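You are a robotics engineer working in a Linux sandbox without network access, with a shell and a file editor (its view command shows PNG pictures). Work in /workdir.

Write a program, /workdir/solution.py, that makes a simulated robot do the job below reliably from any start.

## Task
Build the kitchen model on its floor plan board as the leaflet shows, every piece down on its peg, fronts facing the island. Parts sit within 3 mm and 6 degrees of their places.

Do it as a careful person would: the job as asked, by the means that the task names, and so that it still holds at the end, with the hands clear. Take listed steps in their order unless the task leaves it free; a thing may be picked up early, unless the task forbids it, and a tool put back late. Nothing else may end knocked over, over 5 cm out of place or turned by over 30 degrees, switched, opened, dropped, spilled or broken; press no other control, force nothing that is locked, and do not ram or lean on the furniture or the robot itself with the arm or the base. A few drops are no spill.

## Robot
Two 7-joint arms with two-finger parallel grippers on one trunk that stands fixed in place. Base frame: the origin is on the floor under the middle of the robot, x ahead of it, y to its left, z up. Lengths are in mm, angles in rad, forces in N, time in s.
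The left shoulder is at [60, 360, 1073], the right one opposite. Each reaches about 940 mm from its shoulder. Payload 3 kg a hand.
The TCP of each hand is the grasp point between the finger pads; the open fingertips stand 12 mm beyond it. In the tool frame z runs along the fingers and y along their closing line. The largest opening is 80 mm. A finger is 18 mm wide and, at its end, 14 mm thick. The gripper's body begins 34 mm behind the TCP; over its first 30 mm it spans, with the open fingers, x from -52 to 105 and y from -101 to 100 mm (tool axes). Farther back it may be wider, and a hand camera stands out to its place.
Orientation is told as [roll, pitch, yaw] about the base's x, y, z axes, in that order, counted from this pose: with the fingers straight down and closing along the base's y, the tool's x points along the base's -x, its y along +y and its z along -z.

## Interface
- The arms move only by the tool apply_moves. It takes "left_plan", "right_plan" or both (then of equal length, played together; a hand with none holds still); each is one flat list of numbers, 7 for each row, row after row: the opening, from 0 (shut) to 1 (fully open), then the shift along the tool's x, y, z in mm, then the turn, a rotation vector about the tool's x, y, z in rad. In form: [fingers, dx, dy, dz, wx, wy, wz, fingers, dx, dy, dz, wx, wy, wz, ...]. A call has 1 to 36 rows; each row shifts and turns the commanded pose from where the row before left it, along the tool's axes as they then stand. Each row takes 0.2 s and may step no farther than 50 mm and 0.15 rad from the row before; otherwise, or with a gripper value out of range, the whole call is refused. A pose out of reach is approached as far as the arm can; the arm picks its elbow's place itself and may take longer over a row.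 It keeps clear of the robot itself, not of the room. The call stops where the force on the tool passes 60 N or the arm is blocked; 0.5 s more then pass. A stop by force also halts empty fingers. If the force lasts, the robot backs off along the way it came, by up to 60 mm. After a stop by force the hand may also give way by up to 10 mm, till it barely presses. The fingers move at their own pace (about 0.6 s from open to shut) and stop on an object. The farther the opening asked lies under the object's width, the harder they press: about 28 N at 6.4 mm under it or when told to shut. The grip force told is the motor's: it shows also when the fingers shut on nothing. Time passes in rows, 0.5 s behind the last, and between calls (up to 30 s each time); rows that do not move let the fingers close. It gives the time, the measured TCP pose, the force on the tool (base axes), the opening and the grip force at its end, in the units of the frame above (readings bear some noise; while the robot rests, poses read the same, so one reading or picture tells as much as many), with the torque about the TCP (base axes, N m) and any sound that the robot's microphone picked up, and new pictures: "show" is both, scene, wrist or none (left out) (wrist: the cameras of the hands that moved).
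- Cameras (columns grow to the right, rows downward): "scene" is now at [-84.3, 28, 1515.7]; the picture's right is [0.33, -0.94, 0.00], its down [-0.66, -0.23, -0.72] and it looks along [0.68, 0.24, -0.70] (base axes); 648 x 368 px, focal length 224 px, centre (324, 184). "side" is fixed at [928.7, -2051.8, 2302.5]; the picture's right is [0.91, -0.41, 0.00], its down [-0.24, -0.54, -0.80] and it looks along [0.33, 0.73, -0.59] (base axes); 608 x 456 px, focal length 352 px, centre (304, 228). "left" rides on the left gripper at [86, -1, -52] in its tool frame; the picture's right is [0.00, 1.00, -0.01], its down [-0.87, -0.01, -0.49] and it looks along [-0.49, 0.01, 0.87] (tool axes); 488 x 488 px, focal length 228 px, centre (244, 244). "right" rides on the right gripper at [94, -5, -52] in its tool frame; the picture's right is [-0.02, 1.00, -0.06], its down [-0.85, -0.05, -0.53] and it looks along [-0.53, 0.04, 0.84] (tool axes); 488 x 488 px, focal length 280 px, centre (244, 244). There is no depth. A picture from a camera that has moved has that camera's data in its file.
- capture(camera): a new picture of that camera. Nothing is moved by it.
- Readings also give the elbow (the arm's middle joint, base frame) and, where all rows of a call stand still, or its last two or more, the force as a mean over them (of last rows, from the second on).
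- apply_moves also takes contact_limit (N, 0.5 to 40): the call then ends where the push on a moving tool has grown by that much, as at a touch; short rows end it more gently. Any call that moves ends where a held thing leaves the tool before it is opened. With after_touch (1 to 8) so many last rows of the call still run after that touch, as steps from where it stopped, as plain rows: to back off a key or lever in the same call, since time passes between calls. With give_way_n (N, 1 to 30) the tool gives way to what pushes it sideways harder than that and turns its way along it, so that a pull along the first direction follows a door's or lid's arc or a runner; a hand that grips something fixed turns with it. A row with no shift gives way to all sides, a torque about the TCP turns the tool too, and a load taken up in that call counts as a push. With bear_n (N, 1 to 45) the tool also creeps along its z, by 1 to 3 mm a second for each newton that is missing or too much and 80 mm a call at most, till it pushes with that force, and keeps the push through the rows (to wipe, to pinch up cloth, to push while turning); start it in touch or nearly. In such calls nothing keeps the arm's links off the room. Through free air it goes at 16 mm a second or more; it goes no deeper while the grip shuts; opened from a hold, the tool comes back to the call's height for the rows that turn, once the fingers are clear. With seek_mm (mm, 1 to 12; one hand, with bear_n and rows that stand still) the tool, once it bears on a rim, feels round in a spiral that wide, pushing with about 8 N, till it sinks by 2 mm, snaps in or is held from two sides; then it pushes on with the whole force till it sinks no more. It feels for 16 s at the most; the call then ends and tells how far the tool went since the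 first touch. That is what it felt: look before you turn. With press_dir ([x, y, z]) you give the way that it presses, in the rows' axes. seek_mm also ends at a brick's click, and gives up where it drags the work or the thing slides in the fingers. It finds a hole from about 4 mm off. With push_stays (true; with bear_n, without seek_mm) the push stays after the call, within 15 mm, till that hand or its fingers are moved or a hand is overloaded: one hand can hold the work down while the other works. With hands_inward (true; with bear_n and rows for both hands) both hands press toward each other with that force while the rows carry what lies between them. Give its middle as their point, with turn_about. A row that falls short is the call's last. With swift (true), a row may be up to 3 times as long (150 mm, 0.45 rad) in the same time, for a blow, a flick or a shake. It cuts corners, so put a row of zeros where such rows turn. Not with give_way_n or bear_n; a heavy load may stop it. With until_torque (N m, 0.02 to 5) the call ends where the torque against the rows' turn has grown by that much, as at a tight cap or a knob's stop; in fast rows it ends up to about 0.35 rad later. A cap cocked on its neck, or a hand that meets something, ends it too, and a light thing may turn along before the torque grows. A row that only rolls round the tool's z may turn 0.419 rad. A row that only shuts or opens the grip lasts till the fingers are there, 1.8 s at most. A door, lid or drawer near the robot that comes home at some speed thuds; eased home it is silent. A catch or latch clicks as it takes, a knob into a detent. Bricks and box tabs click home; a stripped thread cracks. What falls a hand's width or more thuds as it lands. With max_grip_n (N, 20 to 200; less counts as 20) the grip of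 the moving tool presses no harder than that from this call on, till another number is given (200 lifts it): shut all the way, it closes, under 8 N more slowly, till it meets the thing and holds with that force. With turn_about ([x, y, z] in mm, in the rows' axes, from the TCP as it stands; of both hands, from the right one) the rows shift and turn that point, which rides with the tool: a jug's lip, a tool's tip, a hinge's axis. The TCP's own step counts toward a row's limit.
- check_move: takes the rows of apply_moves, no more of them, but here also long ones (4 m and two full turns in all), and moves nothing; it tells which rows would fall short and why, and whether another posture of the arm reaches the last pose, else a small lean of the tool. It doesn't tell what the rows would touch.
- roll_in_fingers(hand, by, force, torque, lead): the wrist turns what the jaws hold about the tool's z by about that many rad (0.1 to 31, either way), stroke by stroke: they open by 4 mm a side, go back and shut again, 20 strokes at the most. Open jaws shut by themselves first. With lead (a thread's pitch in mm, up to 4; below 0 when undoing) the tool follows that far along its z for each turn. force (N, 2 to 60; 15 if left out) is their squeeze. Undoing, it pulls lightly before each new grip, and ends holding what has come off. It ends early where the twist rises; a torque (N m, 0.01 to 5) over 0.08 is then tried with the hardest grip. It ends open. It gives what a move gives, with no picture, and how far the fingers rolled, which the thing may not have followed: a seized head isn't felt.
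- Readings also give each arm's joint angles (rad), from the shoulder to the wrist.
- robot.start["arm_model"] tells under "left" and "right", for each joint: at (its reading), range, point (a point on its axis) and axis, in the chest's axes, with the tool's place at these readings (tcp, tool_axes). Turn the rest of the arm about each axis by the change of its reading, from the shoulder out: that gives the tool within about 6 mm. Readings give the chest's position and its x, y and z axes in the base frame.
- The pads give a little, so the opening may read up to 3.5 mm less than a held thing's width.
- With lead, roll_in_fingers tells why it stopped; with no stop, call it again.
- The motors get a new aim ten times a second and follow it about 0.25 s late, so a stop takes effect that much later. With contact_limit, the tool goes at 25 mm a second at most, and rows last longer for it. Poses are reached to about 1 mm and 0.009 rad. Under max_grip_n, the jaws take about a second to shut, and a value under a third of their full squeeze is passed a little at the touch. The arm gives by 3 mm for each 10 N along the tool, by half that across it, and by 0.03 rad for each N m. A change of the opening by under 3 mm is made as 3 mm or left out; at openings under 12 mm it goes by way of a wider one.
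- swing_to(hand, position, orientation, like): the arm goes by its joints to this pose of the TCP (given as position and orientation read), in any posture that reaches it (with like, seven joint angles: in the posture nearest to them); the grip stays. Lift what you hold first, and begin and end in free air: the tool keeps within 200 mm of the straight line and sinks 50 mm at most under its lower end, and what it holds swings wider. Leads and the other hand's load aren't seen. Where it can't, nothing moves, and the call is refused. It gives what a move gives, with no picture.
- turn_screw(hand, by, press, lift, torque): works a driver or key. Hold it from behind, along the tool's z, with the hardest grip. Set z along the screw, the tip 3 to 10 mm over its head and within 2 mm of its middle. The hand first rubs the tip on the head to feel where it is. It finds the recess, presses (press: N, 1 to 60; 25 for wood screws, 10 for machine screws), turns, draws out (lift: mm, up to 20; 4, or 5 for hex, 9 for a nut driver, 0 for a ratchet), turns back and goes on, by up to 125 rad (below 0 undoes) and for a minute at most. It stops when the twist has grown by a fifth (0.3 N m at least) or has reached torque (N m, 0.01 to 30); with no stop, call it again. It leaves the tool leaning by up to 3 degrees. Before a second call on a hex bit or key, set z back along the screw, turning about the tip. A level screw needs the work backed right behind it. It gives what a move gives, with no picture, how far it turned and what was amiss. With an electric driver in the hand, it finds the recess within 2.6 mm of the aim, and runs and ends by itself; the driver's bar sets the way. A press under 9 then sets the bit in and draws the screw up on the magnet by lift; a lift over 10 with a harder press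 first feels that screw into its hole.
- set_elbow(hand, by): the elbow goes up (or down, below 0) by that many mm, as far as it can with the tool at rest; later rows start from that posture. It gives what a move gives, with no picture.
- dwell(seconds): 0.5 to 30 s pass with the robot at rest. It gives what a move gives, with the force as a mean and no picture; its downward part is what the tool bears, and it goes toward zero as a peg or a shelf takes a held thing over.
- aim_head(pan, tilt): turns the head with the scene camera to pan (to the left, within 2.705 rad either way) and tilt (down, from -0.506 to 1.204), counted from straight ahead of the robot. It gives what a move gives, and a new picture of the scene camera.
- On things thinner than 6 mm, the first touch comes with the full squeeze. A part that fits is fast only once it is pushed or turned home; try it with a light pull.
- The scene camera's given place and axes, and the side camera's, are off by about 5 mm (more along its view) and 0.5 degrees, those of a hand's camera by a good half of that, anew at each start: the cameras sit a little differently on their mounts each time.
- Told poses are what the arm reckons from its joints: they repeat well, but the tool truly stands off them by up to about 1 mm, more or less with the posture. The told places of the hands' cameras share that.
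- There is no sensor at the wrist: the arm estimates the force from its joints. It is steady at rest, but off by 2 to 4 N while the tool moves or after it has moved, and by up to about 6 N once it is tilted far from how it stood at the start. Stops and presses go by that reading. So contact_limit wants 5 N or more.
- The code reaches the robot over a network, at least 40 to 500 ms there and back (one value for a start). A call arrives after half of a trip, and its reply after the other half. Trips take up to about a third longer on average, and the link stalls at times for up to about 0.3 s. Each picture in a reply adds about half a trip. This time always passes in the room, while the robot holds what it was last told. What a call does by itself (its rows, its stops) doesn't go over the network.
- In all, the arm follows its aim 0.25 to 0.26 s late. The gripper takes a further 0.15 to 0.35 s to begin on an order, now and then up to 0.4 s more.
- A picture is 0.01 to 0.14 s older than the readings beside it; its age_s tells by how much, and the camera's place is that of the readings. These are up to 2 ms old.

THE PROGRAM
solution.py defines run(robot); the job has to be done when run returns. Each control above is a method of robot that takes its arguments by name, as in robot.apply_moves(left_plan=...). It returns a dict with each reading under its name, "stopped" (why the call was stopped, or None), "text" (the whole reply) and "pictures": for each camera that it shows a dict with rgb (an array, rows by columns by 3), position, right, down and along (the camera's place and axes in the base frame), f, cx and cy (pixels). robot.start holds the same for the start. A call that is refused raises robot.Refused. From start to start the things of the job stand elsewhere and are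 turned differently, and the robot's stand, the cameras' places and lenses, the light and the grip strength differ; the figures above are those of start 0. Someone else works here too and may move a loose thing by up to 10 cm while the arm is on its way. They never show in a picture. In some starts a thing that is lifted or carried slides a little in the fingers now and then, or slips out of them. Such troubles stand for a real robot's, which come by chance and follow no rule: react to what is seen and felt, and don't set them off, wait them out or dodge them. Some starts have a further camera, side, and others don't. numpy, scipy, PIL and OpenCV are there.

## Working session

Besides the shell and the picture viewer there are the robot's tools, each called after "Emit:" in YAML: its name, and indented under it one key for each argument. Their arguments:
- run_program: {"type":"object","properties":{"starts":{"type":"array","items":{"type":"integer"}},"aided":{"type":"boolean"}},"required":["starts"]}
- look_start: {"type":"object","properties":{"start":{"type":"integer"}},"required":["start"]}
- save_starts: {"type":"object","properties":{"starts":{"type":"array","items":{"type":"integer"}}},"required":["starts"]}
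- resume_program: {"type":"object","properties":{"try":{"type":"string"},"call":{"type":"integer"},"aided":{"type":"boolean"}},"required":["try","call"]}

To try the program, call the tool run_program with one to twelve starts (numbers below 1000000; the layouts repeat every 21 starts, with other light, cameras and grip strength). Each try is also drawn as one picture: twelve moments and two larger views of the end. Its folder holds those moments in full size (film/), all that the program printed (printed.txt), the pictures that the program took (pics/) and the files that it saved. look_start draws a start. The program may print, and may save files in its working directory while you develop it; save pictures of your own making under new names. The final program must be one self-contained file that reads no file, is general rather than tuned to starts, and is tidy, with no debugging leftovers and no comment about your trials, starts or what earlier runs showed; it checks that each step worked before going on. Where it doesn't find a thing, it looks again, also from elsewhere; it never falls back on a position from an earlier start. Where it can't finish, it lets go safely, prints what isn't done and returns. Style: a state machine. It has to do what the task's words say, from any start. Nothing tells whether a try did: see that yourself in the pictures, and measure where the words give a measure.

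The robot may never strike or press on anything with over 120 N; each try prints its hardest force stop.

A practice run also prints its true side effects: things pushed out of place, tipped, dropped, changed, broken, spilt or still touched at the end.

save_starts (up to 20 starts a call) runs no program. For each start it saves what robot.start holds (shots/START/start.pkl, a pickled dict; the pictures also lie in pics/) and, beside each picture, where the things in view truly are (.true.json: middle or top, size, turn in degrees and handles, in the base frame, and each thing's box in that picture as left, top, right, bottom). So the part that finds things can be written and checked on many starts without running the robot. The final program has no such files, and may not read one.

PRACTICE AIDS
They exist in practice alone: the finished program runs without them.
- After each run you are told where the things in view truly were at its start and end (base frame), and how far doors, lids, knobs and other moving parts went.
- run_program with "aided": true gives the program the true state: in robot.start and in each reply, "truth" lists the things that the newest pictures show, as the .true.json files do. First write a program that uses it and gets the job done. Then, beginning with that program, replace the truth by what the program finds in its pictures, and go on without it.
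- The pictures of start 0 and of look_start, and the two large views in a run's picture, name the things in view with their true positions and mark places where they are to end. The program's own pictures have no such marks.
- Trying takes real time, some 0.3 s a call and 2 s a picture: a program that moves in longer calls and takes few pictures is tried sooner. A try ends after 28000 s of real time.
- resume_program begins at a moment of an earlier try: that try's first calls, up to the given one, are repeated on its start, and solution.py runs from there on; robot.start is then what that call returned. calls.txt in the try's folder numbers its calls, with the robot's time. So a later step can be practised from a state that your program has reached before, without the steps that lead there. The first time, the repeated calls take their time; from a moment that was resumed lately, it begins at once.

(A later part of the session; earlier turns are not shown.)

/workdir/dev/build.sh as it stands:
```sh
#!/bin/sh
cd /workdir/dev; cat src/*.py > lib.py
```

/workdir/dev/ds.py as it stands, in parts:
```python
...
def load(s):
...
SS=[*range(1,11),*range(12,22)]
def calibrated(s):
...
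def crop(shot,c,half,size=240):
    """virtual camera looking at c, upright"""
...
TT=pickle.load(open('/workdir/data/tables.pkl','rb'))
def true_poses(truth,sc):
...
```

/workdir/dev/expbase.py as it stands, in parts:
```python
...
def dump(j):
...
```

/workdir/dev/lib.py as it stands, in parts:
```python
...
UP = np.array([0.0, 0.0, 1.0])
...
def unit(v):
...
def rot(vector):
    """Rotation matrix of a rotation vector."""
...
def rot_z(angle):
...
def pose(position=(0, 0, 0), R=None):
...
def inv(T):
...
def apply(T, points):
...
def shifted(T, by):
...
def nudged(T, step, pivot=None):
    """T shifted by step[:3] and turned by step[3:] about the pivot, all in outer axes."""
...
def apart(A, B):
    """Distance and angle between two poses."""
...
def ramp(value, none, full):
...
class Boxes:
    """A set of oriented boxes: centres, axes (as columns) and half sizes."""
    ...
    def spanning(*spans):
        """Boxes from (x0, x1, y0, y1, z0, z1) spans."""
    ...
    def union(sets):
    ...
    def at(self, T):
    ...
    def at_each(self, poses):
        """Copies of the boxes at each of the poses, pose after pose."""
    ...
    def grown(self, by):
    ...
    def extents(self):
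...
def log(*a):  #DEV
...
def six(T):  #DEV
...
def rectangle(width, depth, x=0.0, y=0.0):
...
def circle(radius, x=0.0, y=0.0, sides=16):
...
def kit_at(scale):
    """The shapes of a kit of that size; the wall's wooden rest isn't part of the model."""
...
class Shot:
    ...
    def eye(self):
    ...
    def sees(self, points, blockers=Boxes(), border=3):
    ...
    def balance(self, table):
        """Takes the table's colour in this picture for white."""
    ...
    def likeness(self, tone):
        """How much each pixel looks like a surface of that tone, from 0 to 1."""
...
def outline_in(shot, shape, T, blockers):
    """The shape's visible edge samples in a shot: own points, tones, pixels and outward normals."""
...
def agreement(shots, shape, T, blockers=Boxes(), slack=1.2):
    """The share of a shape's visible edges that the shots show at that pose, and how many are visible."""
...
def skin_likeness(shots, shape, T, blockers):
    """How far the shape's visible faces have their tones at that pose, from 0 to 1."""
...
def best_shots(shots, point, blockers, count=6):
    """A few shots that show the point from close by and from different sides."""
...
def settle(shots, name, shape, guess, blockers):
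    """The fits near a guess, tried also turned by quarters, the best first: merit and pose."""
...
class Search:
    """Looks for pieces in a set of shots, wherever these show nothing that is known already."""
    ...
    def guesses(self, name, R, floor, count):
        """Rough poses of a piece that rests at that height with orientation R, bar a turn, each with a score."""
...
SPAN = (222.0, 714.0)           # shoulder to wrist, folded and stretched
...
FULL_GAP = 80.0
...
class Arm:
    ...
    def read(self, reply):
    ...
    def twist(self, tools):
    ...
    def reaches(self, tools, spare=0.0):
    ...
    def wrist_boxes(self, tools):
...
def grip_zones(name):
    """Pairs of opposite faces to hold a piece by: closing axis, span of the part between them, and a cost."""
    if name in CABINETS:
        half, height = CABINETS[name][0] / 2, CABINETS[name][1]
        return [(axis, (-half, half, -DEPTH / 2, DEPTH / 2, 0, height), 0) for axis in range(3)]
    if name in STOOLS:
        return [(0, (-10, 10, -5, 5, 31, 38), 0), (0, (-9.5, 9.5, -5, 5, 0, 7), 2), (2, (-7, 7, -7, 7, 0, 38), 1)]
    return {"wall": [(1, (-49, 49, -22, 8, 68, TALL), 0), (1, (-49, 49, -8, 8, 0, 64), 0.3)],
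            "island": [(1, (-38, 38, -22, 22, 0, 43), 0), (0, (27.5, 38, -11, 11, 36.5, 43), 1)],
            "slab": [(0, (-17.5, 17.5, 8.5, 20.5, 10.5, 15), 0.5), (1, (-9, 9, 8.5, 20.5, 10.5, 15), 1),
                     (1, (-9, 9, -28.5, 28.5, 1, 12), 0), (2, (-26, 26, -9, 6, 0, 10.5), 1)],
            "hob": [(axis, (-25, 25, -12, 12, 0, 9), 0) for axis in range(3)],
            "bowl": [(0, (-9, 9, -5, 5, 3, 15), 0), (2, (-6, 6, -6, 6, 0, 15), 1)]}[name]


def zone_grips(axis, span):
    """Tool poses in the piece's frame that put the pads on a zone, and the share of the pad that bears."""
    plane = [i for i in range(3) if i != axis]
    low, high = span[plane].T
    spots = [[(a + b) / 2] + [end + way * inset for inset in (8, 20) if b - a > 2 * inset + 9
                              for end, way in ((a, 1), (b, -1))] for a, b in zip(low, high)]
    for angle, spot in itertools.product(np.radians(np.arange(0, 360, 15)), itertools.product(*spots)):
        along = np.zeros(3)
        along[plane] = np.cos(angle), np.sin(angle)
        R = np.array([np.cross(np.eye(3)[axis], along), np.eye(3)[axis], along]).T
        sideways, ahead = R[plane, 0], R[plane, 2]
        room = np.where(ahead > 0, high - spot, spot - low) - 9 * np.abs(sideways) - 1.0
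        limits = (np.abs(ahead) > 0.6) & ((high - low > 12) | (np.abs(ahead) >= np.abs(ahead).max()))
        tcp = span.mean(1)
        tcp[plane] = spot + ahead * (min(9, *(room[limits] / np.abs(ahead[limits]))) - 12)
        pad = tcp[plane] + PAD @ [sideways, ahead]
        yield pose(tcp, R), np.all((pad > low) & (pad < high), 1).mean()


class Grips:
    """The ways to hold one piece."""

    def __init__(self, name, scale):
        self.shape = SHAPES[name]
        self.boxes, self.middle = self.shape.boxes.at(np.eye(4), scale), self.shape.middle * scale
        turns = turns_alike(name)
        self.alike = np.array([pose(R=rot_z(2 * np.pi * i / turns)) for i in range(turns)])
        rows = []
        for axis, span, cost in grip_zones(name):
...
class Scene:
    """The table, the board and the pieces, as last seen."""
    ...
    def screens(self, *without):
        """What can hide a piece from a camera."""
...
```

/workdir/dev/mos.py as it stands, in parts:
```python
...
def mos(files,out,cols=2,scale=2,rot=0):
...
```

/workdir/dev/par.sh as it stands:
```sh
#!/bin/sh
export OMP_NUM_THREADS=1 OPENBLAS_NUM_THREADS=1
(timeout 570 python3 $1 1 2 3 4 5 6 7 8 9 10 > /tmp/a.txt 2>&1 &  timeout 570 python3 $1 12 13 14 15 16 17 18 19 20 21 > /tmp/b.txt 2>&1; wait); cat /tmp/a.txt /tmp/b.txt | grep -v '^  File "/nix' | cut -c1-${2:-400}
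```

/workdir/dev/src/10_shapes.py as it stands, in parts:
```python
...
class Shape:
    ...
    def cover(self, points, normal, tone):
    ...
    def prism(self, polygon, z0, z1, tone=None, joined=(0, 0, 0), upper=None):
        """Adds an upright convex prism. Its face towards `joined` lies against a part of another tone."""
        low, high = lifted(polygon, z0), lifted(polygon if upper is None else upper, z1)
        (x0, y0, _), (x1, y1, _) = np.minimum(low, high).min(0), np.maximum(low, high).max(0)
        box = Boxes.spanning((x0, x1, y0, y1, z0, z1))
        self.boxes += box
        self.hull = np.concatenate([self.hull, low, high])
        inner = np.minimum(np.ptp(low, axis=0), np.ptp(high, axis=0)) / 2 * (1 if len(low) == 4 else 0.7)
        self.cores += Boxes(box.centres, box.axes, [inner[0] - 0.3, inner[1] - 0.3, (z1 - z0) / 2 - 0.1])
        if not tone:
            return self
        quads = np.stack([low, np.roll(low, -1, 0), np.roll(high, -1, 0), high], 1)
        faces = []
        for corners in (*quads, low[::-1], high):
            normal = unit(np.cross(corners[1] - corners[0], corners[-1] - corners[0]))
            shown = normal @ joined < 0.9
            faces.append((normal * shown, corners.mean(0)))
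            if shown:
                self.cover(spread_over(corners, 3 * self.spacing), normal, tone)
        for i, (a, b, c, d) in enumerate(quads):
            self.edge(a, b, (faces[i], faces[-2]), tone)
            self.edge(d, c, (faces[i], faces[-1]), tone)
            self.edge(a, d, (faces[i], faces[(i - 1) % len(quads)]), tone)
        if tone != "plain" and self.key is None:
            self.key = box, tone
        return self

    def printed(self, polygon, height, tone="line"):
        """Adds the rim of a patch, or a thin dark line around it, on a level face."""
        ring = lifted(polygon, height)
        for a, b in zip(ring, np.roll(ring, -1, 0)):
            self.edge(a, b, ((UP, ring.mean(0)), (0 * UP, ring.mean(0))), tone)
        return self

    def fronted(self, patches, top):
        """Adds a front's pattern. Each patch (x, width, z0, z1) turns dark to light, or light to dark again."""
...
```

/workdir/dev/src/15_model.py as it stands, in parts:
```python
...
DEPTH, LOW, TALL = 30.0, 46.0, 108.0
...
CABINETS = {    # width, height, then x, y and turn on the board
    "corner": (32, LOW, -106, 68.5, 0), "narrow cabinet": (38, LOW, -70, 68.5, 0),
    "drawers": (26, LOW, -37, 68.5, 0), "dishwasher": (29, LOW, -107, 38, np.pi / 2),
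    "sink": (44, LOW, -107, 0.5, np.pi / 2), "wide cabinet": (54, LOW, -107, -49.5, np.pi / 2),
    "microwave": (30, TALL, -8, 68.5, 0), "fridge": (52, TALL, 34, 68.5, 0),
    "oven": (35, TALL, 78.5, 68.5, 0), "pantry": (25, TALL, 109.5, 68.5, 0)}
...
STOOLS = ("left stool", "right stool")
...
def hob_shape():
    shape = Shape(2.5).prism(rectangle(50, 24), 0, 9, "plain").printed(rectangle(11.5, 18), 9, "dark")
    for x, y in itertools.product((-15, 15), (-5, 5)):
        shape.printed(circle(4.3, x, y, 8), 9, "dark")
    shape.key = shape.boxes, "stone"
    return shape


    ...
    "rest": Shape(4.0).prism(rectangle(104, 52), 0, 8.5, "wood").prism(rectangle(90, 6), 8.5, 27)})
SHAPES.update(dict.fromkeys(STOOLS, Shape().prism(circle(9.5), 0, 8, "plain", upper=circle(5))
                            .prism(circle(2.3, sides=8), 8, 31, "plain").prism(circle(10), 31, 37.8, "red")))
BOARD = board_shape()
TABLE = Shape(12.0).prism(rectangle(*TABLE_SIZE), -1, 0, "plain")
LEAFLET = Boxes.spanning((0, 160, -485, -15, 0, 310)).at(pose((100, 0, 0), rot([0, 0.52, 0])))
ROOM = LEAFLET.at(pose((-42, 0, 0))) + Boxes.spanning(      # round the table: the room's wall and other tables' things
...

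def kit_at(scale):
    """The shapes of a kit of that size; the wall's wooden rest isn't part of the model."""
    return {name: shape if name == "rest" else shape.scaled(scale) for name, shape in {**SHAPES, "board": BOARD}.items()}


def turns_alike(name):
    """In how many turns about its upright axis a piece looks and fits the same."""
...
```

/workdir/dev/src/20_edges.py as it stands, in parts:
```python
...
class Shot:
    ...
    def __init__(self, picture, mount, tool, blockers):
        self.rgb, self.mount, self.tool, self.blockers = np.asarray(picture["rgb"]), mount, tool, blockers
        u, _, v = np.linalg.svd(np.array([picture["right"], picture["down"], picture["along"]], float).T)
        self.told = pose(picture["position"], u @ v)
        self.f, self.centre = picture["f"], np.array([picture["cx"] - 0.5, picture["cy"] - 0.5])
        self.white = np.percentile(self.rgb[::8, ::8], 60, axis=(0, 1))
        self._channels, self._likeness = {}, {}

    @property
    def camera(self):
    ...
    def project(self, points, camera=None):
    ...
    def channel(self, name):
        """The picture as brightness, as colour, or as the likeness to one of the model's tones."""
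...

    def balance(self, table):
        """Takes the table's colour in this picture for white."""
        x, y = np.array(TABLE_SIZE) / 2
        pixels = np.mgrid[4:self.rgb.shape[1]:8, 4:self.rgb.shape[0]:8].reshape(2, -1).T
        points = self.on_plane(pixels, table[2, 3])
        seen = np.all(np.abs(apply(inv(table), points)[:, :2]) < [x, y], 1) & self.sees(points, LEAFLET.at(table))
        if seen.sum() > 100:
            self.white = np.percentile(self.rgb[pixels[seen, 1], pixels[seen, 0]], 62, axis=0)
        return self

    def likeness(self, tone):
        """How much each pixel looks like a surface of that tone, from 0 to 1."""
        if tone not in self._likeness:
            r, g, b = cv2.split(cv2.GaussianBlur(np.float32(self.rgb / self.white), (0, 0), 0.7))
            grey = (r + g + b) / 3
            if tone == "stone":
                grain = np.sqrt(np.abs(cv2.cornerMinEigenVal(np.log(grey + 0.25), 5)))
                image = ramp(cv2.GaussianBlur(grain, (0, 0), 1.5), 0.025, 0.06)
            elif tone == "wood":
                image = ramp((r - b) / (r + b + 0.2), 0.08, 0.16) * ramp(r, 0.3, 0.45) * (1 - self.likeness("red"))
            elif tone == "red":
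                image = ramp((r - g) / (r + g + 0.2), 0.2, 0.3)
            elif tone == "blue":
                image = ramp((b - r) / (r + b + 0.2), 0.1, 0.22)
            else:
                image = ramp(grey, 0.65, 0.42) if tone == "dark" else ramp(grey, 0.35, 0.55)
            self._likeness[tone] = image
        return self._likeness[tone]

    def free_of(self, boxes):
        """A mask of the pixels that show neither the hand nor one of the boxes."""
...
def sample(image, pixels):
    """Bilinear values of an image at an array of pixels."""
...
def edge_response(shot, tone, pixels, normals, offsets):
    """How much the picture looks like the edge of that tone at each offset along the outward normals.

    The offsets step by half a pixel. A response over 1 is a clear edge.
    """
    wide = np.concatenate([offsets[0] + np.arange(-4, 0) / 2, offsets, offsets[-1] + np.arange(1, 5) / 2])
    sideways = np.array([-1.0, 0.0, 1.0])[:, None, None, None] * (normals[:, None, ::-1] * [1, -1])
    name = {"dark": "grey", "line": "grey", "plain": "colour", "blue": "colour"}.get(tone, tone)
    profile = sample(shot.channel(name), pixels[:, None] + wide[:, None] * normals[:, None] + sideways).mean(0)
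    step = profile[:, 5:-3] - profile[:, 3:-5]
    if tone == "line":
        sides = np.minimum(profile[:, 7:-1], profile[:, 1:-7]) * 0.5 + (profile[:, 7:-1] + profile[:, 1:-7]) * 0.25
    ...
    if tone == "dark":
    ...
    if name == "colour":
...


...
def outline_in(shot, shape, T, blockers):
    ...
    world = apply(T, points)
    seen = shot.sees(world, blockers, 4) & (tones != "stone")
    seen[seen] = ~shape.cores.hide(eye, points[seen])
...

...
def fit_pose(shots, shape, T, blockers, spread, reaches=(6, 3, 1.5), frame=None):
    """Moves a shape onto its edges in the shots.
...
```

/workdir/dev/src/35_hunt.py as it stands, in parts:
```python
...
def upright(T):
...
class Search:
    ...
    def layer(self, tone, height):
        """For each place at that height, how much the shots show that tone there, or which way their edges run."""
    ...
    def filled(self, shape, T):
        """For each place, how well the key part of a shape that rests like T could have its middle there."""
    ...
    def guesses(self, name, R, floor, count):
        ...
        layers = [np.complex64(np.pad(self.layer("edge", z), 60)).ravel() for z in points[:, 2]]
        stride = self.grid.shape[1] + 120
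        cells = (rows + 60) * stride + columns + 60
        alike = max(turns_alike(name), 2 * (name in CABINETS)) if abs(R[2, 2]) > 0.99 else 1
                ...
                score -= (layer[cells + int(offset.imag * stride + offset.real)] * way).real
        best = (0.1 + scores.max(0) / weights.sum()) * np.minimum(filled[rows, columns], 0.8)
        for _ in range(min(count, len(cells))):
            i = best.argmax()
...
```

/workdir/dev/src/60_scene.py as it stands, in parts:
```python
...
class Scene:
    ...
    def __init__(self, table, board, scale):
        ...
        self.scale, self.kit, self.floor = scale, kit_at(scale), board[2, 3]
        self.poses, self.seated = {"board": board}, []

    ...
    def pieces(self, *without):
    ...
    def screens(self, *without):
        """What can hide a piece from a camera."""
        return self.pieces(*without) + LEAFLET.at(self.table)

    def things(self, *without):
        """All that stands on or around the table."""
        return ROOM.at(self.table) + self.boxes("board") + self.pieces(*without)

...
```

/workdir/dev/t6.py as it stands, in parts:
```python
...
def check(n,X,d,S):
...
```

```bash
cd /workdir/dev && cat > t8.py <<'E'
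from ds import *
from mos import mos
def over(shot,shape,T,half,size=200,blockers=Boxes(),img=None):
    c=apply(T,shape.middle)
    if img is not None: shot=copy.copy(shot);shot.rgb=np.uint8(np.dstack([img*255]*3))
    im=crop(shot,c,half,size)
    pts=apply(T,outline_in(shot,shape,T,blockers)[0])
    e=shot.eye;z=unit(c-e);x=unit(np.cross(z,UP));y=np.cross(z,x);r=pts-e;r=r/(r@z)[:,None]*np.linalg.norm(c-e)
    for u,v in np.stack([r@x,r@y],1)/half*size/2+size/2-.5: cv2.circle(im,(int(round(u)),int(round(v))),size//300,(0,255,0),-1)
    return im
if __name__=='__main__':
  ims=[]
  for s,n,half,tone in ((1,'slab',60,'stone'),(8,'slab',60,'stone'),(9,'oven',80,'dark'),(10,'wall',80,'dark'),(14,'hob',40,'stone'),(21,'hob',40,'stone')):
    d=calibrated(s);T=TT[s];sc=d['scale'];K=kit_at(sc);X=true_poses(d['truth'].values(),sc)[n]
    shots=[sh.balance(T) for sh in d['shots'][4:]]
    sh=best_shots(shots,apply(X,K[n].middle),Boxes(),7)
    print(s,n,len(sh),settle(shots,n,K[n],X,Boxes())[0][0],agreement(sh,K[n],X),skin_likeness(sh,K[n],X,Boxes()))
    S=Scene(TT[s],d['board'],d['scale']);H=Search(shots,S)
    print([(round(float(m),2),np.round(apart(X,Y),1).tolist()) for m,Y in H.guesses(n,np.eye(3),S.floor,4)])
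    sh=(sh*4)[:4]
    ims+=[over(x,K[n],X,half) for x in sh]+[over(x,K[n],X,half,img=x.likeness(tone)) for x in sh]
  mos(ims,'/tmp/o.png',8,1)
E
python3 t8.py
```

```text
1 slab 7 0.15409391397857958 (np.float64(0.4339622641509434), 424) 0.5069041074116708
[(0.38, [2.0, 0.0]), (0.25, [25.5, 1.5]), (0.23, [25.5, 3.1]), (0.2, [66.9, 0.0])]
8 slab 7 0.7461478057471423 (np.float64(0.5915178571428571), 448) 0.808344110170236
[(0.42, [9.3, 0.1]), (0.32, [21.1, 2.8]), (0.25, [16.4, 3.0]), (0.22, [24.0, 0.8])]
9 oven 3 0.654786621317552 (np.float64(0.7341772151898734), 237) 0.9394774438597221
[(0.41, [278.9, 3.1]), (0.38, [121.0, 0.4]), (0.37, [318.9, 3.0]), (0.26, [297.3, 3.0])]
10 wall 4 0.7482381649919951 (np.float64(0.7771587743732591), 359) 0.949064666202283
[(0.38, [528.5, 0.8]), (0.36, [48.7, 3.1]), (0.34, [520.9, 0.8]), (0.31, [543.6, 0.8])]
14 hob 6 0.810207723651428 (np.float64(0.8776371308016878), 711) 0.8762089455303568
[(0.32, [15.2, 3.1]), (0.27, [12.8, 3.0]), (0.24, [124.6, 1.6]), (0.24, [105.9, 3.1])]
21 hob 7 0.4460528999843526 (np.float64(0.7741530740276035), 797) 0.6377062531480434
[(0.3, [0.6, 0.0]), (0.28, [194.6, 1.4]), (0.27, [214.0, 1.3]), (0.27, [213.6, 1.5])]
```

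View /tmp/o.png

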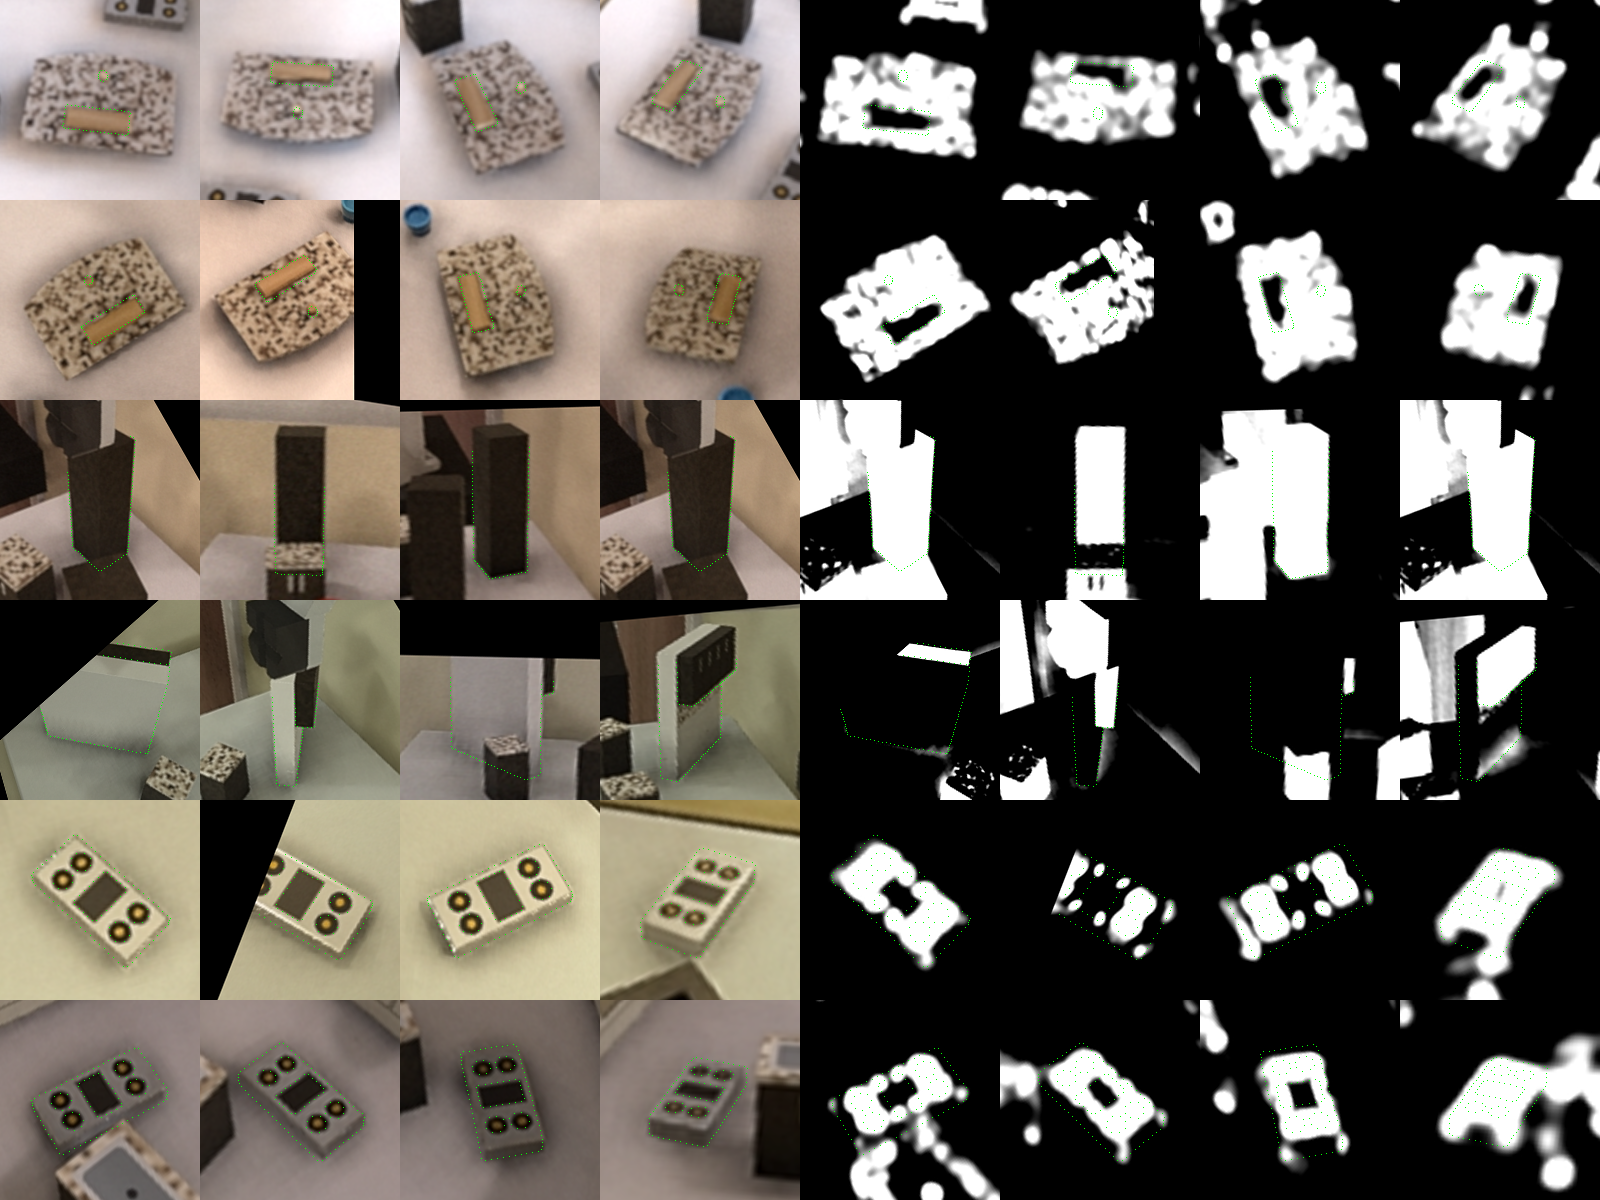

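```bash
cd /workdir/dev && cat > ed.py <<'E'
def sub(p,*pairs):
    p='/workdir/dev/src/'+p;s=open(p).read()
    for a,b in zip(pairs[::2],pairs[1::2]):
        assert s.count(a)==1,(p,s.count(a),a)
        s=s.replace(a,b)
    open(p,'w').write(s)
def cut(p,a,b,new):
    """replace from marker a up to (not incl.) marker b (None = end)"""
    p='/workdir/dev/src/'+p;s=open(p).read();assert s.count(a)==1,(p,s.count(a),a)
    i=s.index(a);j=len(s) if b is None else s.index(b,i+1)
    open(p,'w').write(s[:i]+new+s[j:])
E
python3 - <<'E'
from ed import *
sub('10_shapes.py','            if shown:\n','            if shown and tone != "steel":\n',
'if tone != "plain" and self.key is None','if tone not in ("plain", "steel") and self.key is None',
'''(0 * UP, ring.mean(0))), tone)
        return self''','''(0 * UP, ring.mean(0))), tone)
        if tone != "line":
            self.cover(0.7 * ring[::len(ring) // 4] + 0.3 * ring.mean(0), UP, tone)
        return self''')
sub('15_model.py','0, 9, "plain").printed','0, 9, "steel").printed','0, 8, "plain", upper','0, 8, "steel", upper','8, 31, "plain")','8, 31, "steel")')
sub('20_edges.py','''{"dark": "grey", "line": "grey", "plain": "colour", "blue": "colour"}.get(tone, tone)''','''{"dark": "grey", "line": "grey", "wood": "wood", "red": "red"}.get(tone, "colour")''',
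'''                grain = np.sqrt(np.abs(cv2.cornerMinEigenVal(np.log(grey + 0.25), 5)))
                image = ramp(cv2.GaussianBlur(grain, (0, 0), 1.5), 0.025, 0.06)
''','''                grain = np.sqrt(np.abs(cv2.cornerMinEigenVal(np.log(grey + 0.25), 5)))
                image = ramp(cv2.GaussianBlur(grain, (0, 0), 1.5), 0.018, 0.04)
''')
sub('35_hunt.py','''        stride = self.grid.shape[1] + 120
''','''        patches = shape.skin[:, 1] @ R[2] > 0.9
        patches &= ~np.isin(shape.skin_tones, (shape.key[1], "plain", "stone"))
        spots = apply(T, shape.skin[patches, 0])
        tones = [np.pad(self.layer(tone, z), 60).ravel() for tone, z in zip(shape.skin_tones[patches], spots[:, 2])]
        stride = self.grid.shape[1] + 120
''','''        best = (0.1 + scores.max(0) / weights.sum()) * np.minimum(filled[rows, columns], 0.8)
''','''            for layer, offset in zip(tones, np.round(spots @ [1, 1j, 0] * turn / self.STEP)):
                score += 0.4 * weights.sum() / len(spots) * layer[cells + int(offset.imag * stride + offset.real)]
        best = (0.1 + scores.max(0) / weights.sum()) * np.minimum(filled[rows, columns], 0.6 if len(spots) else 0.8)
''')
E
cat > src/50_grips.py <<'E'


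# ---------------------------------------------------------------- grips

PAD = np.array([[x, z] for x in np.linspace(-8, 8, 7) for z in np.linspace(-5.5, 11.5, 18)])
FLIP = pose(R=rot_z(np.pi))
FINGER_PLAY = 7.0       # how much wider than a piece the fingers open at least


def grip_zones(name):
    """Pairs of opposite faces to hold a piece by: closing axis, span of the part between them, and a cost."""
    if name in CABINETS:
        half, height = CABINETS[name][0] / 2, CABINETS[name][1]
        return [(axis, (-half, half, -DEPTH / 2, DEPTH / 2, 0, height), 0) for axis in range(3)]
    if name in STOOLS:
        return [(0, (-10, 10, -5, 5, 31, 38), 0), (0, (-9.5, 9.5, -5, 5, 0, 6), 2), (2, (-7, 7, -7, 7, 0, 38), 1)]
    return {"wall": [(1, (-49, 49, -22, 8, 68, TALL), 0), (1, (-49, 49, -8, 8, 0, 64), 0.3),
                     (2, (-49, 49, -22, -8, 68, TALL), 1)],
            "island": [(1, (-38, 38, -22, 22, 0, 43), 0), (0, (27.5, 38, -11, 11, 36.5, 43), 1),
                       (2, (-38, 38, -22, 22, 0, 43), 1)],
            "slab": [(0, (-17.5, 17.5, 8.5, 20.5, 10.5, 15), 0.5), (1, (-9, 9, 8.5, 20.5, 10.5, 15), 1),
                     (1, (-9, 9, -28.5, 28.5, 1, 12), 0), (2, (-26, 26, -9, 6, 0, 10.5), 1)],
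            "hob": [(axis, (-25, 25, -12, 12, 0, 9), 0) for axis in range(3)],
            "bowl": [(0, (-9, 9, -5, 5, 3, 15), 0), (2, (-6, 6, -6, 6, 0, 15), 1)]}[name]


def zone_grips(axis, span):
    """Tool poses in the piece's frame that put the pads on a zone, and the share of the pad that bears."""
    plane = [i for i in range(3) if i != axis]
    low, high = span[plane].T
    spots = [[(a + b) / 2] + [end + way * inset for inset in (8, 20) if b - a > 2 * inset + 9
                              for end, way in ((a, 1), (b, -1))] for a, b in zip(low, high)]
    for angle, spot in itertools.product(np.radians(np.arange(0, 360, 15)), itertools.product(*spots)):
        along = np.zeros(3)
        along[plane] = np.cos(angle), np.sin(angle)
        R = np.array([np.cross(np.eye(3)[axis], along), np.eye(3)[axis], along]).T
        sideways, ahead = R[plane, 0], R[plane, 2]
        room = np.where(ahead > 0, high - spot, spot - low) - 9 * np.abs(sideways) - 1.0
        limits = (np.abs(ahead) > 0.6) & ((high - low > 12) | (np.abs(ahead) >= np.abs(ahead).max()))
        tcp = span.mean(1)
        tcp[plane] = spot + ahead * (min(9, *(room[limits] / np.abs(ahead[limits]))) - 12)
        pad = tcp[plane] + PAD @ [sideways, ahead]
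        yield pose(tcp, R), np.all((pad > low) & (pad < high), 1).mean()


def hand_costs(arm, tools, gap, obstacles, floor):
    """How awkward each tool pose is for the arm; infinite where the hand has no room."""
    body = arm.body(gap)
    hands = body.at_each(tools)
    gaps = hands.gaps(obstacles, 14.0).min(1, initial=14.0).reshape(-1, len(body))
    heights = (hands.centres[:, 2] - hands.extents()[:, 2] - floor).reshape(-1, len(body))
    fingers, rest = gaps[:, :4].min(1), np.minimum(gaps, heights)[:, 4:].min(1)
    rest = np.minimum(rest, arm.wrist_boxes(tools).gaps(obstacles, 14.0).min(1, initial=14.0))
    span = arm.span(tools)
    costs = (2.0 * np.arccos(np.clip(-tools[:, 2, 2], -1, 1)) + np.maximum(0, 8 - fingers) / 5 + (14 - rest) / 8
             + 0.12 * arm.twist(tools) ** 2 + np.maximum(0, 20 - np.minimum(span - SPAN[0], SPAN[1] - span)) / 20)
    return np.where((fingers > 0.8) & (rest > 3.5) & (heights.min(1) > 0.5) & arm.reaches(tools), costs, np.inf)


class Grips:
    """The ways to hold one piece."""

    def __init__(self, name, shape, scale):
        self.shape = shape
        turns = turns_alike(name)
        self.alike = np.array([pose(R=rot_z(2 * np.pi * i / turns)) for i in range(turns)])
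        rows = []
        for axis, span, cost in grip_zones(name):
            span = np.reshape(span, (3, 2)) * scale
            width = np.ptp(span[axis])
            if width < FULL_GAP - 12:
                poses, bearing = map(np.array, zip(*zone_grips(axis, span)))
                rows += [(T @ turn, width, cost + 1.5 * (1 - share / bearing.max())) for turn in (np.eye(4), FLIP)
                         for T, share in zip(poses, bearing) if share > 0.45 * bearing.max()]
        self.poses, self.widths, self.costs = map(np.array, zip(*rows))
        self.fitting = {}

    def fit(self, arm, down):
        """Which grips leave the hand clear of the piece itself, also as it leaves it against the way down."""
        key = arm.hand, *np.round(down * 2)
        if key not in self.fitting:
            boxes = Boxes.union(self.shape.boxes.at(pose(depth * unit(key[1:]))) for depth in (0, 20, 45))
            fits = np.zeros(len(self.poses), bool)
            for width in set(self.widths):
                pick, body = self.widths == width, arm.body(width + 6)
                gaps = body.at_each(self.poses[pick]).gaps(boxes, 4.0).min(1).reshape(-1, len(body))
                fits[pick] = (gaps[:, :4].min(1) > 0.3) & (gaps[:, 4:].min(1) > 3)
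            self.fitting[key] = fits
        return self.fitting[key]

    def rate(self, arm, places, obstacles, floor, among=True):
        """The cost of each grip (infinite where the arm can't) and its tool pose, for the piece at each place.

        The places differ only by a turn about the upright.
        """
        tools = np.asarray(places)[:, None, None] @ (self.alike[:, None] @ self.poses)
        usable = self.fit(arm, -places[0][2, :3]) & among & (tools[..., 2, 2] < -0.45) & (np.abs(tools[..., 2, 1]) < 0.72)
        usable[usable] = arm.reaches(tools[usable]) & arm.reaches(shifted(tools[usable], 50 * UP))
        costs = np.full(usable.shape, np.inf)
        middle = apply(places[0], self.shape.middle)
        for width in set(self.widths[usable.any((0, 1))]):
            pick = usable & (self.widths == width)
            chosen = tools[pick]
            lever = np.sum(np.cross(middle - chosen[:, :3, 3], UP) * chosen[:, :3, 1], 1)
            costs[pick] = hand_costs(arm, chosen, width + FINGER_PLAY, obstacles, floor) + np.abs(lever) / 15
        best = np.arange(len(places))[:, None], costs.argmin(1), np.arange(len(self.poses))
        return costs[best] + self.costs, tools[best]
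E
sh build.sh; sh par.sh t6.py
```

```text
1 27 ['slab:0.22/0.22(0.7,2)', 'bowl:0.36/0.37(0.7,0)', 'left stool:0.49/0.49(1.3,0)', 'rest:0.33/0.33(0.0,0)']
2 27 ['wide cabinet:0.45/0.45(0.9,0)', 'pantry:0.61/0.70(1.9,180)', 'hob:0.46/0.46(1.1,1)']
3 28 []
4 24 ['narrow cabinet:0.73/0.73(0.8,179)', 'hob:0.27/0.27(0.9,0)']
5 27 []
6 27 []
7 25 ['corner:0.53/0.50(2.2,87)', 'drawers:0.44/0.44(1.4,3)', 'wide cabinet:0.41/0.45(2.9,0)', 'island:0.43/0.46(2.4,1)', 'slab:0.31/0.36(0.6,3)', 'hob:0.25/0.16(2.7,1)', 'left stool:0.50/0.50(1.6,0)', 'right stool:0.48/0.48(0.0,0)', 'rest:0.40/0.40(0.0,0)']
8 25 ['narrow cabinet:0.70/0.73(1.1,180)']
9 24 ['oven:MISSING']
10 22 ['wall:0.23/0.24(804.5,154)']
12 29 []
13 27 []
14 28 []
15 27 []
16 27 []
17 26 []
18 27 []
19 25 []
20 23 ['slab:0.48/0.48(0.2,0)', 'bowl:0.48/0.50(0.4,0)', 'hob:0.26/0.26(1.2,0)']
21 21 ['fridge:0.87/0.87(1.4,180)', 'slab:0.64/0.64(2.3,1)', 'rest:MISSING']
```

```bash
cd /workdir/dev && cat > t9.py <<'E'
from t6 import *
R={}
for s in SS:
    if s==7: continue
    d=calibrated(s);S=Scene(TT[s],d['board'],d['scale']);S.poses=pickle.load(open(f'/workdir/data/poses{s}.pkl','rb'))
    shots=[sh.balance(S.table) for sh in d['shots'][4:]]
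    for n in sys.argv[1:]:
        f=settle(shots,n,S.kit[n],S.poses[n],S.screens(n));X=f[0][1];sh=best_shots(shots,S.middle(n),S.screens(n),7)
        one=[apart(X,fit_pose([x],S.kit[n],nudged(X,np.array([1,1,0,0,0,0.])),S.screens(n),[3,3,0,0,0,.05*(turns_alike(n)<3)],(4,2.5,1.5))) for x in sh[:3]]
        R.setdefault(n,[]).append([f[0][0],*check(n,X,d,S),agreement(sh,S.kit[n],X,S.screens(n))[0],skin_likeness(sh,S.kit[n],X,S.screens(n)),*np.mean(one,0)*[1,57]])
for n,r in R.items(): print(n,'merit,d,ang,agree,skin,one_d,one_a',np.mean(r,0),np.min(r,0),np.max(r,0))
E
python3 t9.py slab hob corner sink bowl "left stool"; python3 - <<'E'
from ed import *
sub('10_shapes.py','''        if tone != "line":
            self.cover(0.7 * ring[::len(ring) // 4] + 0.3 * ring.mean(0), UP, tone)''','''        if tone != "line" and len(ring) == 4:
            self.cover(0.5 * ring + 0.5 * ring.mean(0), UP, tone)''')
sub('20_edges.py',''' & (tones != "stone")''','','''    profile = sample(shot.channel(name), pixels[:, None] + wide[:, None] * normals[:, None] + sideways).mean(0)
''','''    lines = sample(shot.channel(name), pixels[:, None] + wide[:, None] * normals[:, None] + sideways)
    if tone == "stone":
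        busy = np.linalg.norm(lines[:, :, 2:] - lines[:, :, :-2], axis=3).mean(0)
        return (busy[:, 3:-3] - 1.5 * busy[:, 6:]) / (0.04 * lines.mean((0, 2, 3))[:, None] + 2)
    profile = lines.mean(0)
''','''np.array([-1.0, 0.0, 1.0])[:, None, None, None]''','''(np.arange(-4, 5.0) if tone == "stone" else np.arange(-1, 2.0))[:, None, None, None]''')
E
sh build.sh;python3 t9.py slab hob corner sink
```

```text
slab merit,d,ang,agree,skin,one_d,one_a [0.69 0.63 0.42 0.8  0.88 0.49 0.43] [0.22 0.21 0.02 0.46 0.6  0.13 0.14] [0.82 2.29 1.94 0.89 0.96 1.04 1.09]
hob merit,d,ang,agree,skin,one_d,one_a [0.7  0.8  0.24 0.88 0.82 0.39 0.15] [0.26 0.3  0.03 0.67 0.49 0.17 0.05] [0.89 1.29 0.67 0.97 0.99 0.91 0.43]
corner merit,d,ang,agree,skin,one_d,one_a [0.8  0.64 0.48 0.87 0.99 0.46 0.58] [0.62 0.13 0.06 0.69 0.94 0.09 0.08] [0.89 1.57 1.82 0.94 1.   2.34 1.57]
sink merit,d,ang,agree,skin,one_d,one_a [0.87 0.64 0.38 0.86 0.92 0.6  0.51] [0.7  0.13 0.   0.77 0.88 0.13 0.1 ] [1.06 1.81 1.15 0.94 0.96 1.84 1.24]
bowl merit,d,ang,agree,skin,one_d,one_a [0.65 0.71 0.   0.82 0.82 1.08 0.  ] [0.36 0.13 0.   0.68 0.61 0.53 0.  ] [0.78 1.59 0.   0.93 0.92 1.81 0.  ]
left stool merit,d,ang,agree,skin,one_d,one_a [0.75 0.34 0.   0.9  0.93 0.59 0.  ] [0.49 0.   0.   0.84 0.67 0.38 0.  ] [0.83 1.31 0.   0.96 0.98 1.   0.  ]
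slab merit,d,ang,agree,skin,one_d,one_a [0.67 0.62 0.31 0.76 0.88 0.6  0.27] [0.2  0.08 0.   0.4  0.6  0.25 0.02] [0.8  2.01 1.73 0.87 0.96 1.47 1.36]
hob merit,d,ang,agree,skin,one_d,one_a [0.8  0.8  0.24 0.88 0.96 0.39 0.15] [0.62 0.3  0.03 0.67 0.88 0.17 0.05] [0.89 1.29 0.67 0.97 0.98 0.91 0.43]
corner merit,d,ang,agree,skin,one_d,one_a [0.82 0.64 0.35 0.88 0.99 0.37 0.49] [0.62 0.18 0.04 0.67 0.94 0.09 0.08] [0.9  1.51 1.11 0.95 1.   1.85 2.24]
sink merit,d,ang,agree,skin,one_d,one_a [0.88 0.67 0.33 0.86 0.92 0.46 0.4 ] [0.68 0.11 0.01 0.74 0.88 0.14 0.07] [1.06 1.61 1.2  0.95 0.96 1.05 0.83]
```

```bash
cd /workdir/dev && cat leaf.py | head -40; python3 - <<'E'
from ds import *
from mos import mos
ims=[]
for s in (2,9,13,18,21,14):
    d=calibrated(s);T=TT[s];c=apply(T,[110,-240,60])
    sh=sorted([x for x in d['shots'] if x.sees(apply(T,np.array([[90,-40,0],[90,-440,0],[130,-240,100.]])),border=5).sum()>=2],key=lambda x:np.linalg.norm(x.eye-c))
    for x in (sh[0],sh[len(sh)//2]): ims.append(crop(x,c,300,400))
mos(ims,'/tmp/o.png',4,1)
E
```

```text
from ds import *
from mos import mos
from scipy.optimize import minimize
ims=[];TT={}
for s in SS:
    d=calibrated(s);T=d['table'].copy();T[2,3]=d['board'][2,3]
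    T=guess_table(d['shots'],d['board'])
    T,st=fit_pose(d['shots'],TABLE,T,1,Boxes(),[20,20,0,0,0,.05,.03,.03],(10,6,4,3,2))
    TT[s]=T
    u=np.linspace(-150,150,60);v=np.linspace(220,20,40)
    G=[cv2.GaussianBlur(sh.channel('grey'),(0,0),2) for sh in d['shots']]
    def pts(p):
        x0,yaw,lean=p
        return apply(T@pose((x0,-255,0),rot_z(yaw)),np.stack([np.sin(lean)*v[:,None]+0*u,u+0*v[:,None],np.cos(lean)*v[:,None]+0*u],-1)).reshape(-1,3)
    P0=pts((100,0,.4))
    use=[(sh,g,sh.sees(P0,border=15)) for sh,g in zip(d['shots'],G) if sh.sees(P0,border=15).mean()>.5 and apply(inv(T),sh.eye)[0]<30]
    def cost(p):
        P=pts(p);V=[sample(g,sh.project(P)) for sh,g,m in use];c=[]
        for i in range(len(V)):
            for j in range(i):
                m=use[i][2]&use[j][2]
                if m.sum()>400: c.append(np.corrcoef(V[i][m],V[j][m])[0,1])
        return -np.mean(c)
    p=min(itertools.product(range(40,170,10),(-.1,0,.1),(.3,.45,.6)),key=cost)
    r=minimize(lambda q:cost(q*[100,1,1]),np.array(p)/[100,1,1]+1e-2,method='Nelder-Mead',options=dict(maxfev=120))
    print(s,len(use),np.round(r.x*[100,1,1],2),round(r.fun,2),np.round(st[:2]*TABLE_SIZE),agreement(d['shots'],TABLE,T,st,Boxes(),2)[0])
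    g=apply(T,level_grid((-360,-540),(360,540),3,0));V=[]
    for sh in d['shots']:
        x=sample(sh.channel('colour'),sh.project(g));x[~sh.sees(g.reshape(-1,3)).reshape(g.shape[:2])]=np.nan;V.append(x)
    im=np.uint8(np.nan_to_num(np.nanmedian(V,0))).transpose(1,0,2)[::-1,::-1].copy()
    cv2.rectangle(im,(20,17),(340,223),(0,255,0))
    cv2.putText(im,str(s),(2,12),0,.5,(255,0,255));ims.append(im)
mos(ims,'/tmp/o.png',4,1)
pickle.dump(TT,open('/workdir/data/tables.pkl','wb'))
```

View /tmp/o.png

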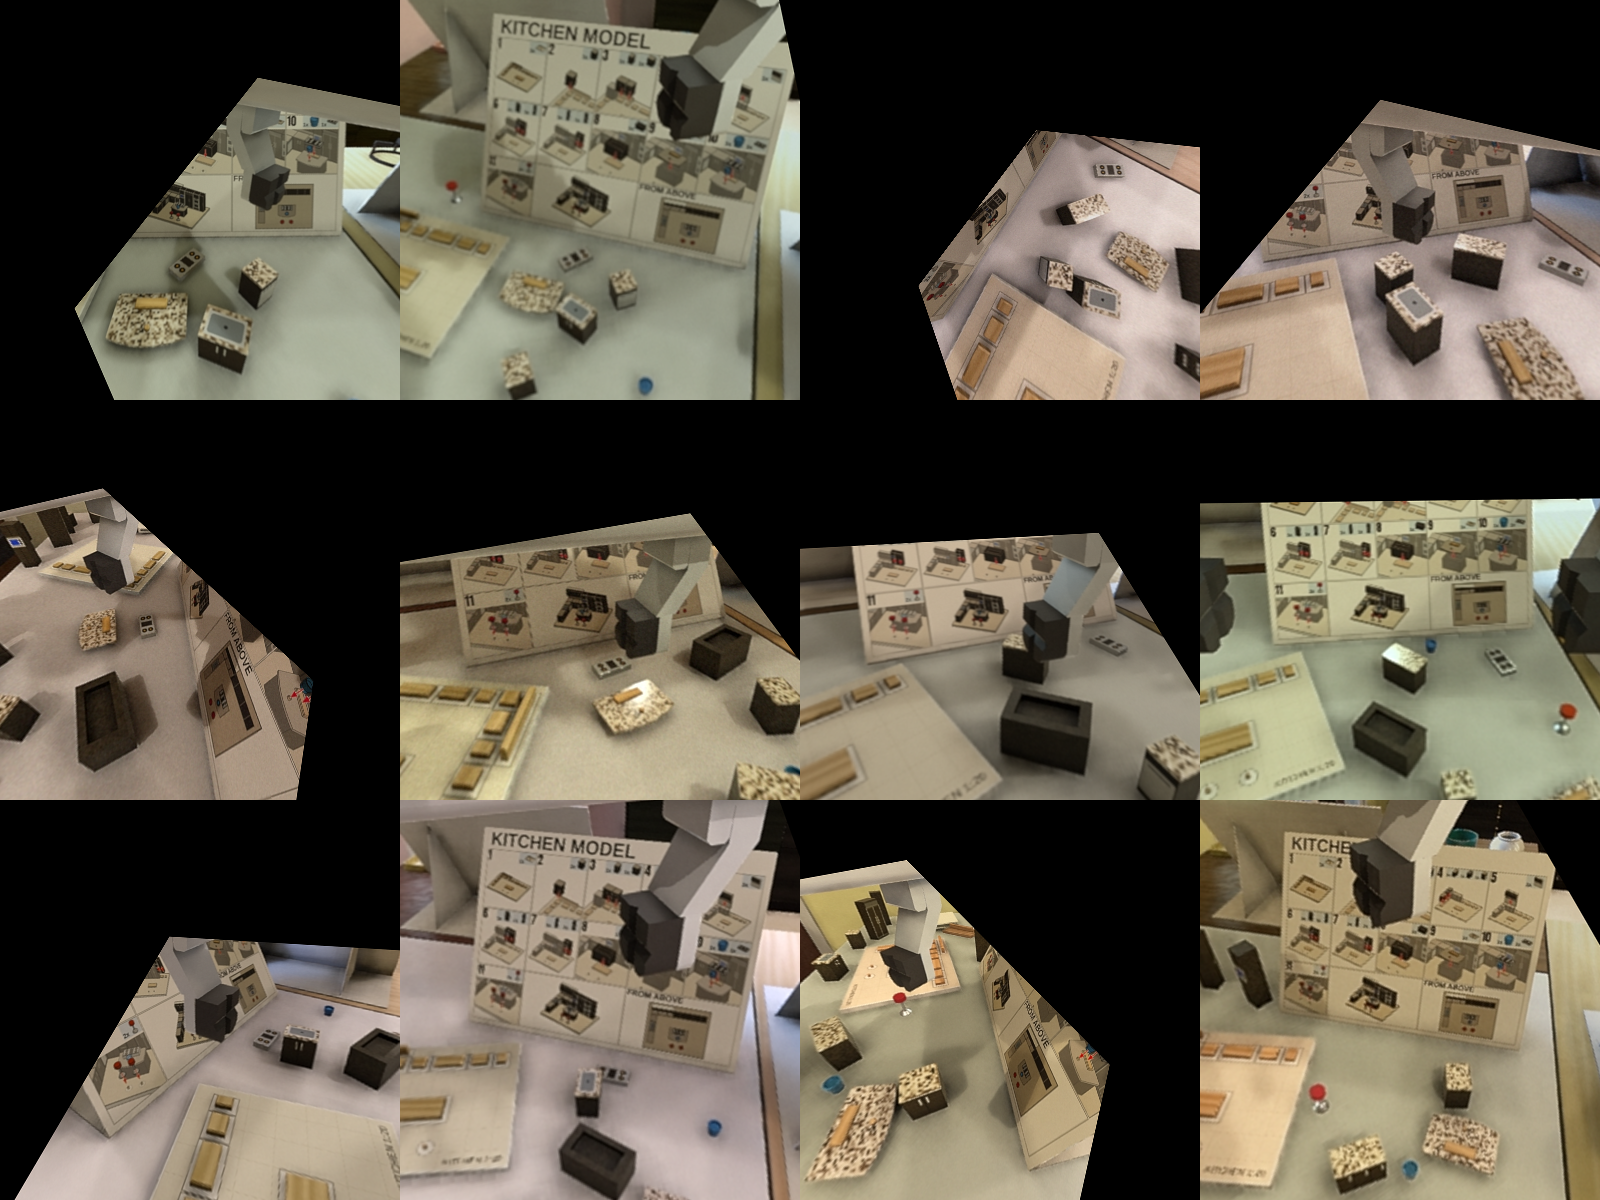

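```bash
cd /workdir/dev && cat >> src/30_find.py <<'E'


def find_leaflet(shots, table):
    """The pose of the leaflet's foot: where the shots agree best about what is printed on the leaning sheet."""
    y, z = np.meshgrid(np.arange(-200, 201, 5.0), np.arange(15, 260, 6.0))
    sheet = np.stack([0 * y, y, z], -1).reshape(-1, 3) @ LEAFLET.axes[0].T
    views = [(shot, cv2.GaussianBlur(shot.channel("grey"), (0, 0), 1.5)) for shot in shots
             if apply(inv(table), shot.eye)[0] < 40]

    def sharpness(T):
        points, total, count = apply(T, sheet), 0.0, 0.0
        for shot, image in views:
            seen = sample(shot.free, shot.project(points)).reshape(y.shape)
            image = np.log(sample(image, shot.project(points)).reshape(y.shape) + 20)
            total, count = total + seen * np.tanh(12 * (image - cv2.GaussianBlur(image, (0, 0), 3))), count + seen
        return np.mean((total / (count + 3)) ** 2)

    best = table @ pose((90, -250, 0))
    for steps in ([(x, 0, 0) for x in range(-70, 71, 5)], [(0, 0, a / 50) for a in range(-6, 7)],
                  [(x, 0, 0) for x in range(-8, 9, 2)], [(0, y, 0) for y in range(-60, 61, 10)]):
        best = max((best @ pose((x, y, 0), rot_z(yaw)) for x, y, yaw in steps), key=sharpness)
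    return best
E
python3 - <<'E'
from ed import *
cut('15_model.py','LEAFLET =','\n\n\ndef kit_at','''LEAFLET = Boxes.spanning((0, 160, -235, 235, 0, 330)).at(pose(R=rot([0, 0.52, 0])))
ROOM = Boxes.spanning(      # round the table: the room's wall, and the things on the other tables
    (-1500, 1500, 478, 700, -700, 1500), (-200, 900, -900, -560, -40, 320), (303, 900, -900, 480, -40, 320))''')
sub('20_edges.py','''        self._channels, self._likeness = {}, {}
''','''        self._channels, self._likeness = {}, {}
        self.free = self.free_of(Boxes())
''','''    def balance(self, table):''','''    def balance(self, table, blockers):''','self.sees(points, LEAFLET.at(table))','self.sees(points, blockers)',
'''62, axis=0)
''','''62, axis=0)
            self._channels, self._likeness = {}, {}
''')
sub('60_scene.py','LEAFLET.at(self.table)','LEAFLET.at(self.leaflet)','ROOM.at(self.table) + self.boxes("board") + self.pieces(*without)','ROOM.at(self.table) + LEAFLET.grown(4).at(self.leaflet) + self.boxes("board") + self.pieces(*without)',
'''        self.poses, self.seated''','''        self.leaflet = self.table @ pose((50, -250, 0))
        self.poses, self.seated''')
E
sed -i 's/sh.balance(S.table)/sh.balance(S.table,S.screens())/' t6.py t9.py; sh build.sh; cat > t10.py <<'E'
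from ds import *
from mos import mos
ims=[]
for s in [int(x) for x in sys.argv[1:]] or SS:
    d=calibrated(s);t=time.time();L=find_leaflet(d['shots'],TT[s]);print(s,six(inv(TT[s])@L)[[0,1,5]],round(time.time()-t,1))
    pickle.dump(L,open(f'/workdir/data/leaf{s}.pkl','wb'))
    y,z=np.meshgrid(np.arange(300,-300,-2.),np.arange(380,-30,-2.));g=apply(L,np.stack([0*y,y,z],-1)@LEAFLET.axes[0].T);V=[]
    for sh in d['shots']:
        x=sample(sh.channel('colour'),sh.project(g));x[sample(sh.free,sh.project(g))<1]=np.nan;V.append(x)
    im=np.uint8(np.nan_to_num(np.nanmedian(V,0))).copy();cv2.rectangle(im,(32,25),(268,190),(0,255,0));ims.append(im)
mos(ims,'/tmp/o.png',5,1)
E
python3 t10.py 2>/dev/null| paste - - - -
```

```text
1 [  77. -230.    0.] 0.4	2 [  86.6  -229.96    1.15] 0.4	3 [  68. -220.    0.] 0.4	4 [  89.8  -240.      1.15] 0.4
5 [  81.4  -219.97    1.15] 0.5	6 [  89.8  -240.      1.15] 0.4	7 [ 105. -230.    0.] 0.4	8 [  80. -240.    0.] 0.5
9 [  85. -230.    0.] 0.4	10 [  93. -190.    0.] 0.3	12 [  85.2  -240.     -1.15] 0.4	13 [  85. -230.    0.] 0.3
14 [  95. -200.    0.] 0.4	15 [  89.8  -240.      1.15] 0.4	16 [  75. -190.    0.] 0.4	17 [  53. -190.    0.] 0.4
18 [  88.4  -229.96   -1.15] 0.5	19 [  69.2  -189.97   -1.15] 0.4	20 [ 100.   -250.      1.15] 0.3	21 [  64.8  -219.93   -3.44] 0.4
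```

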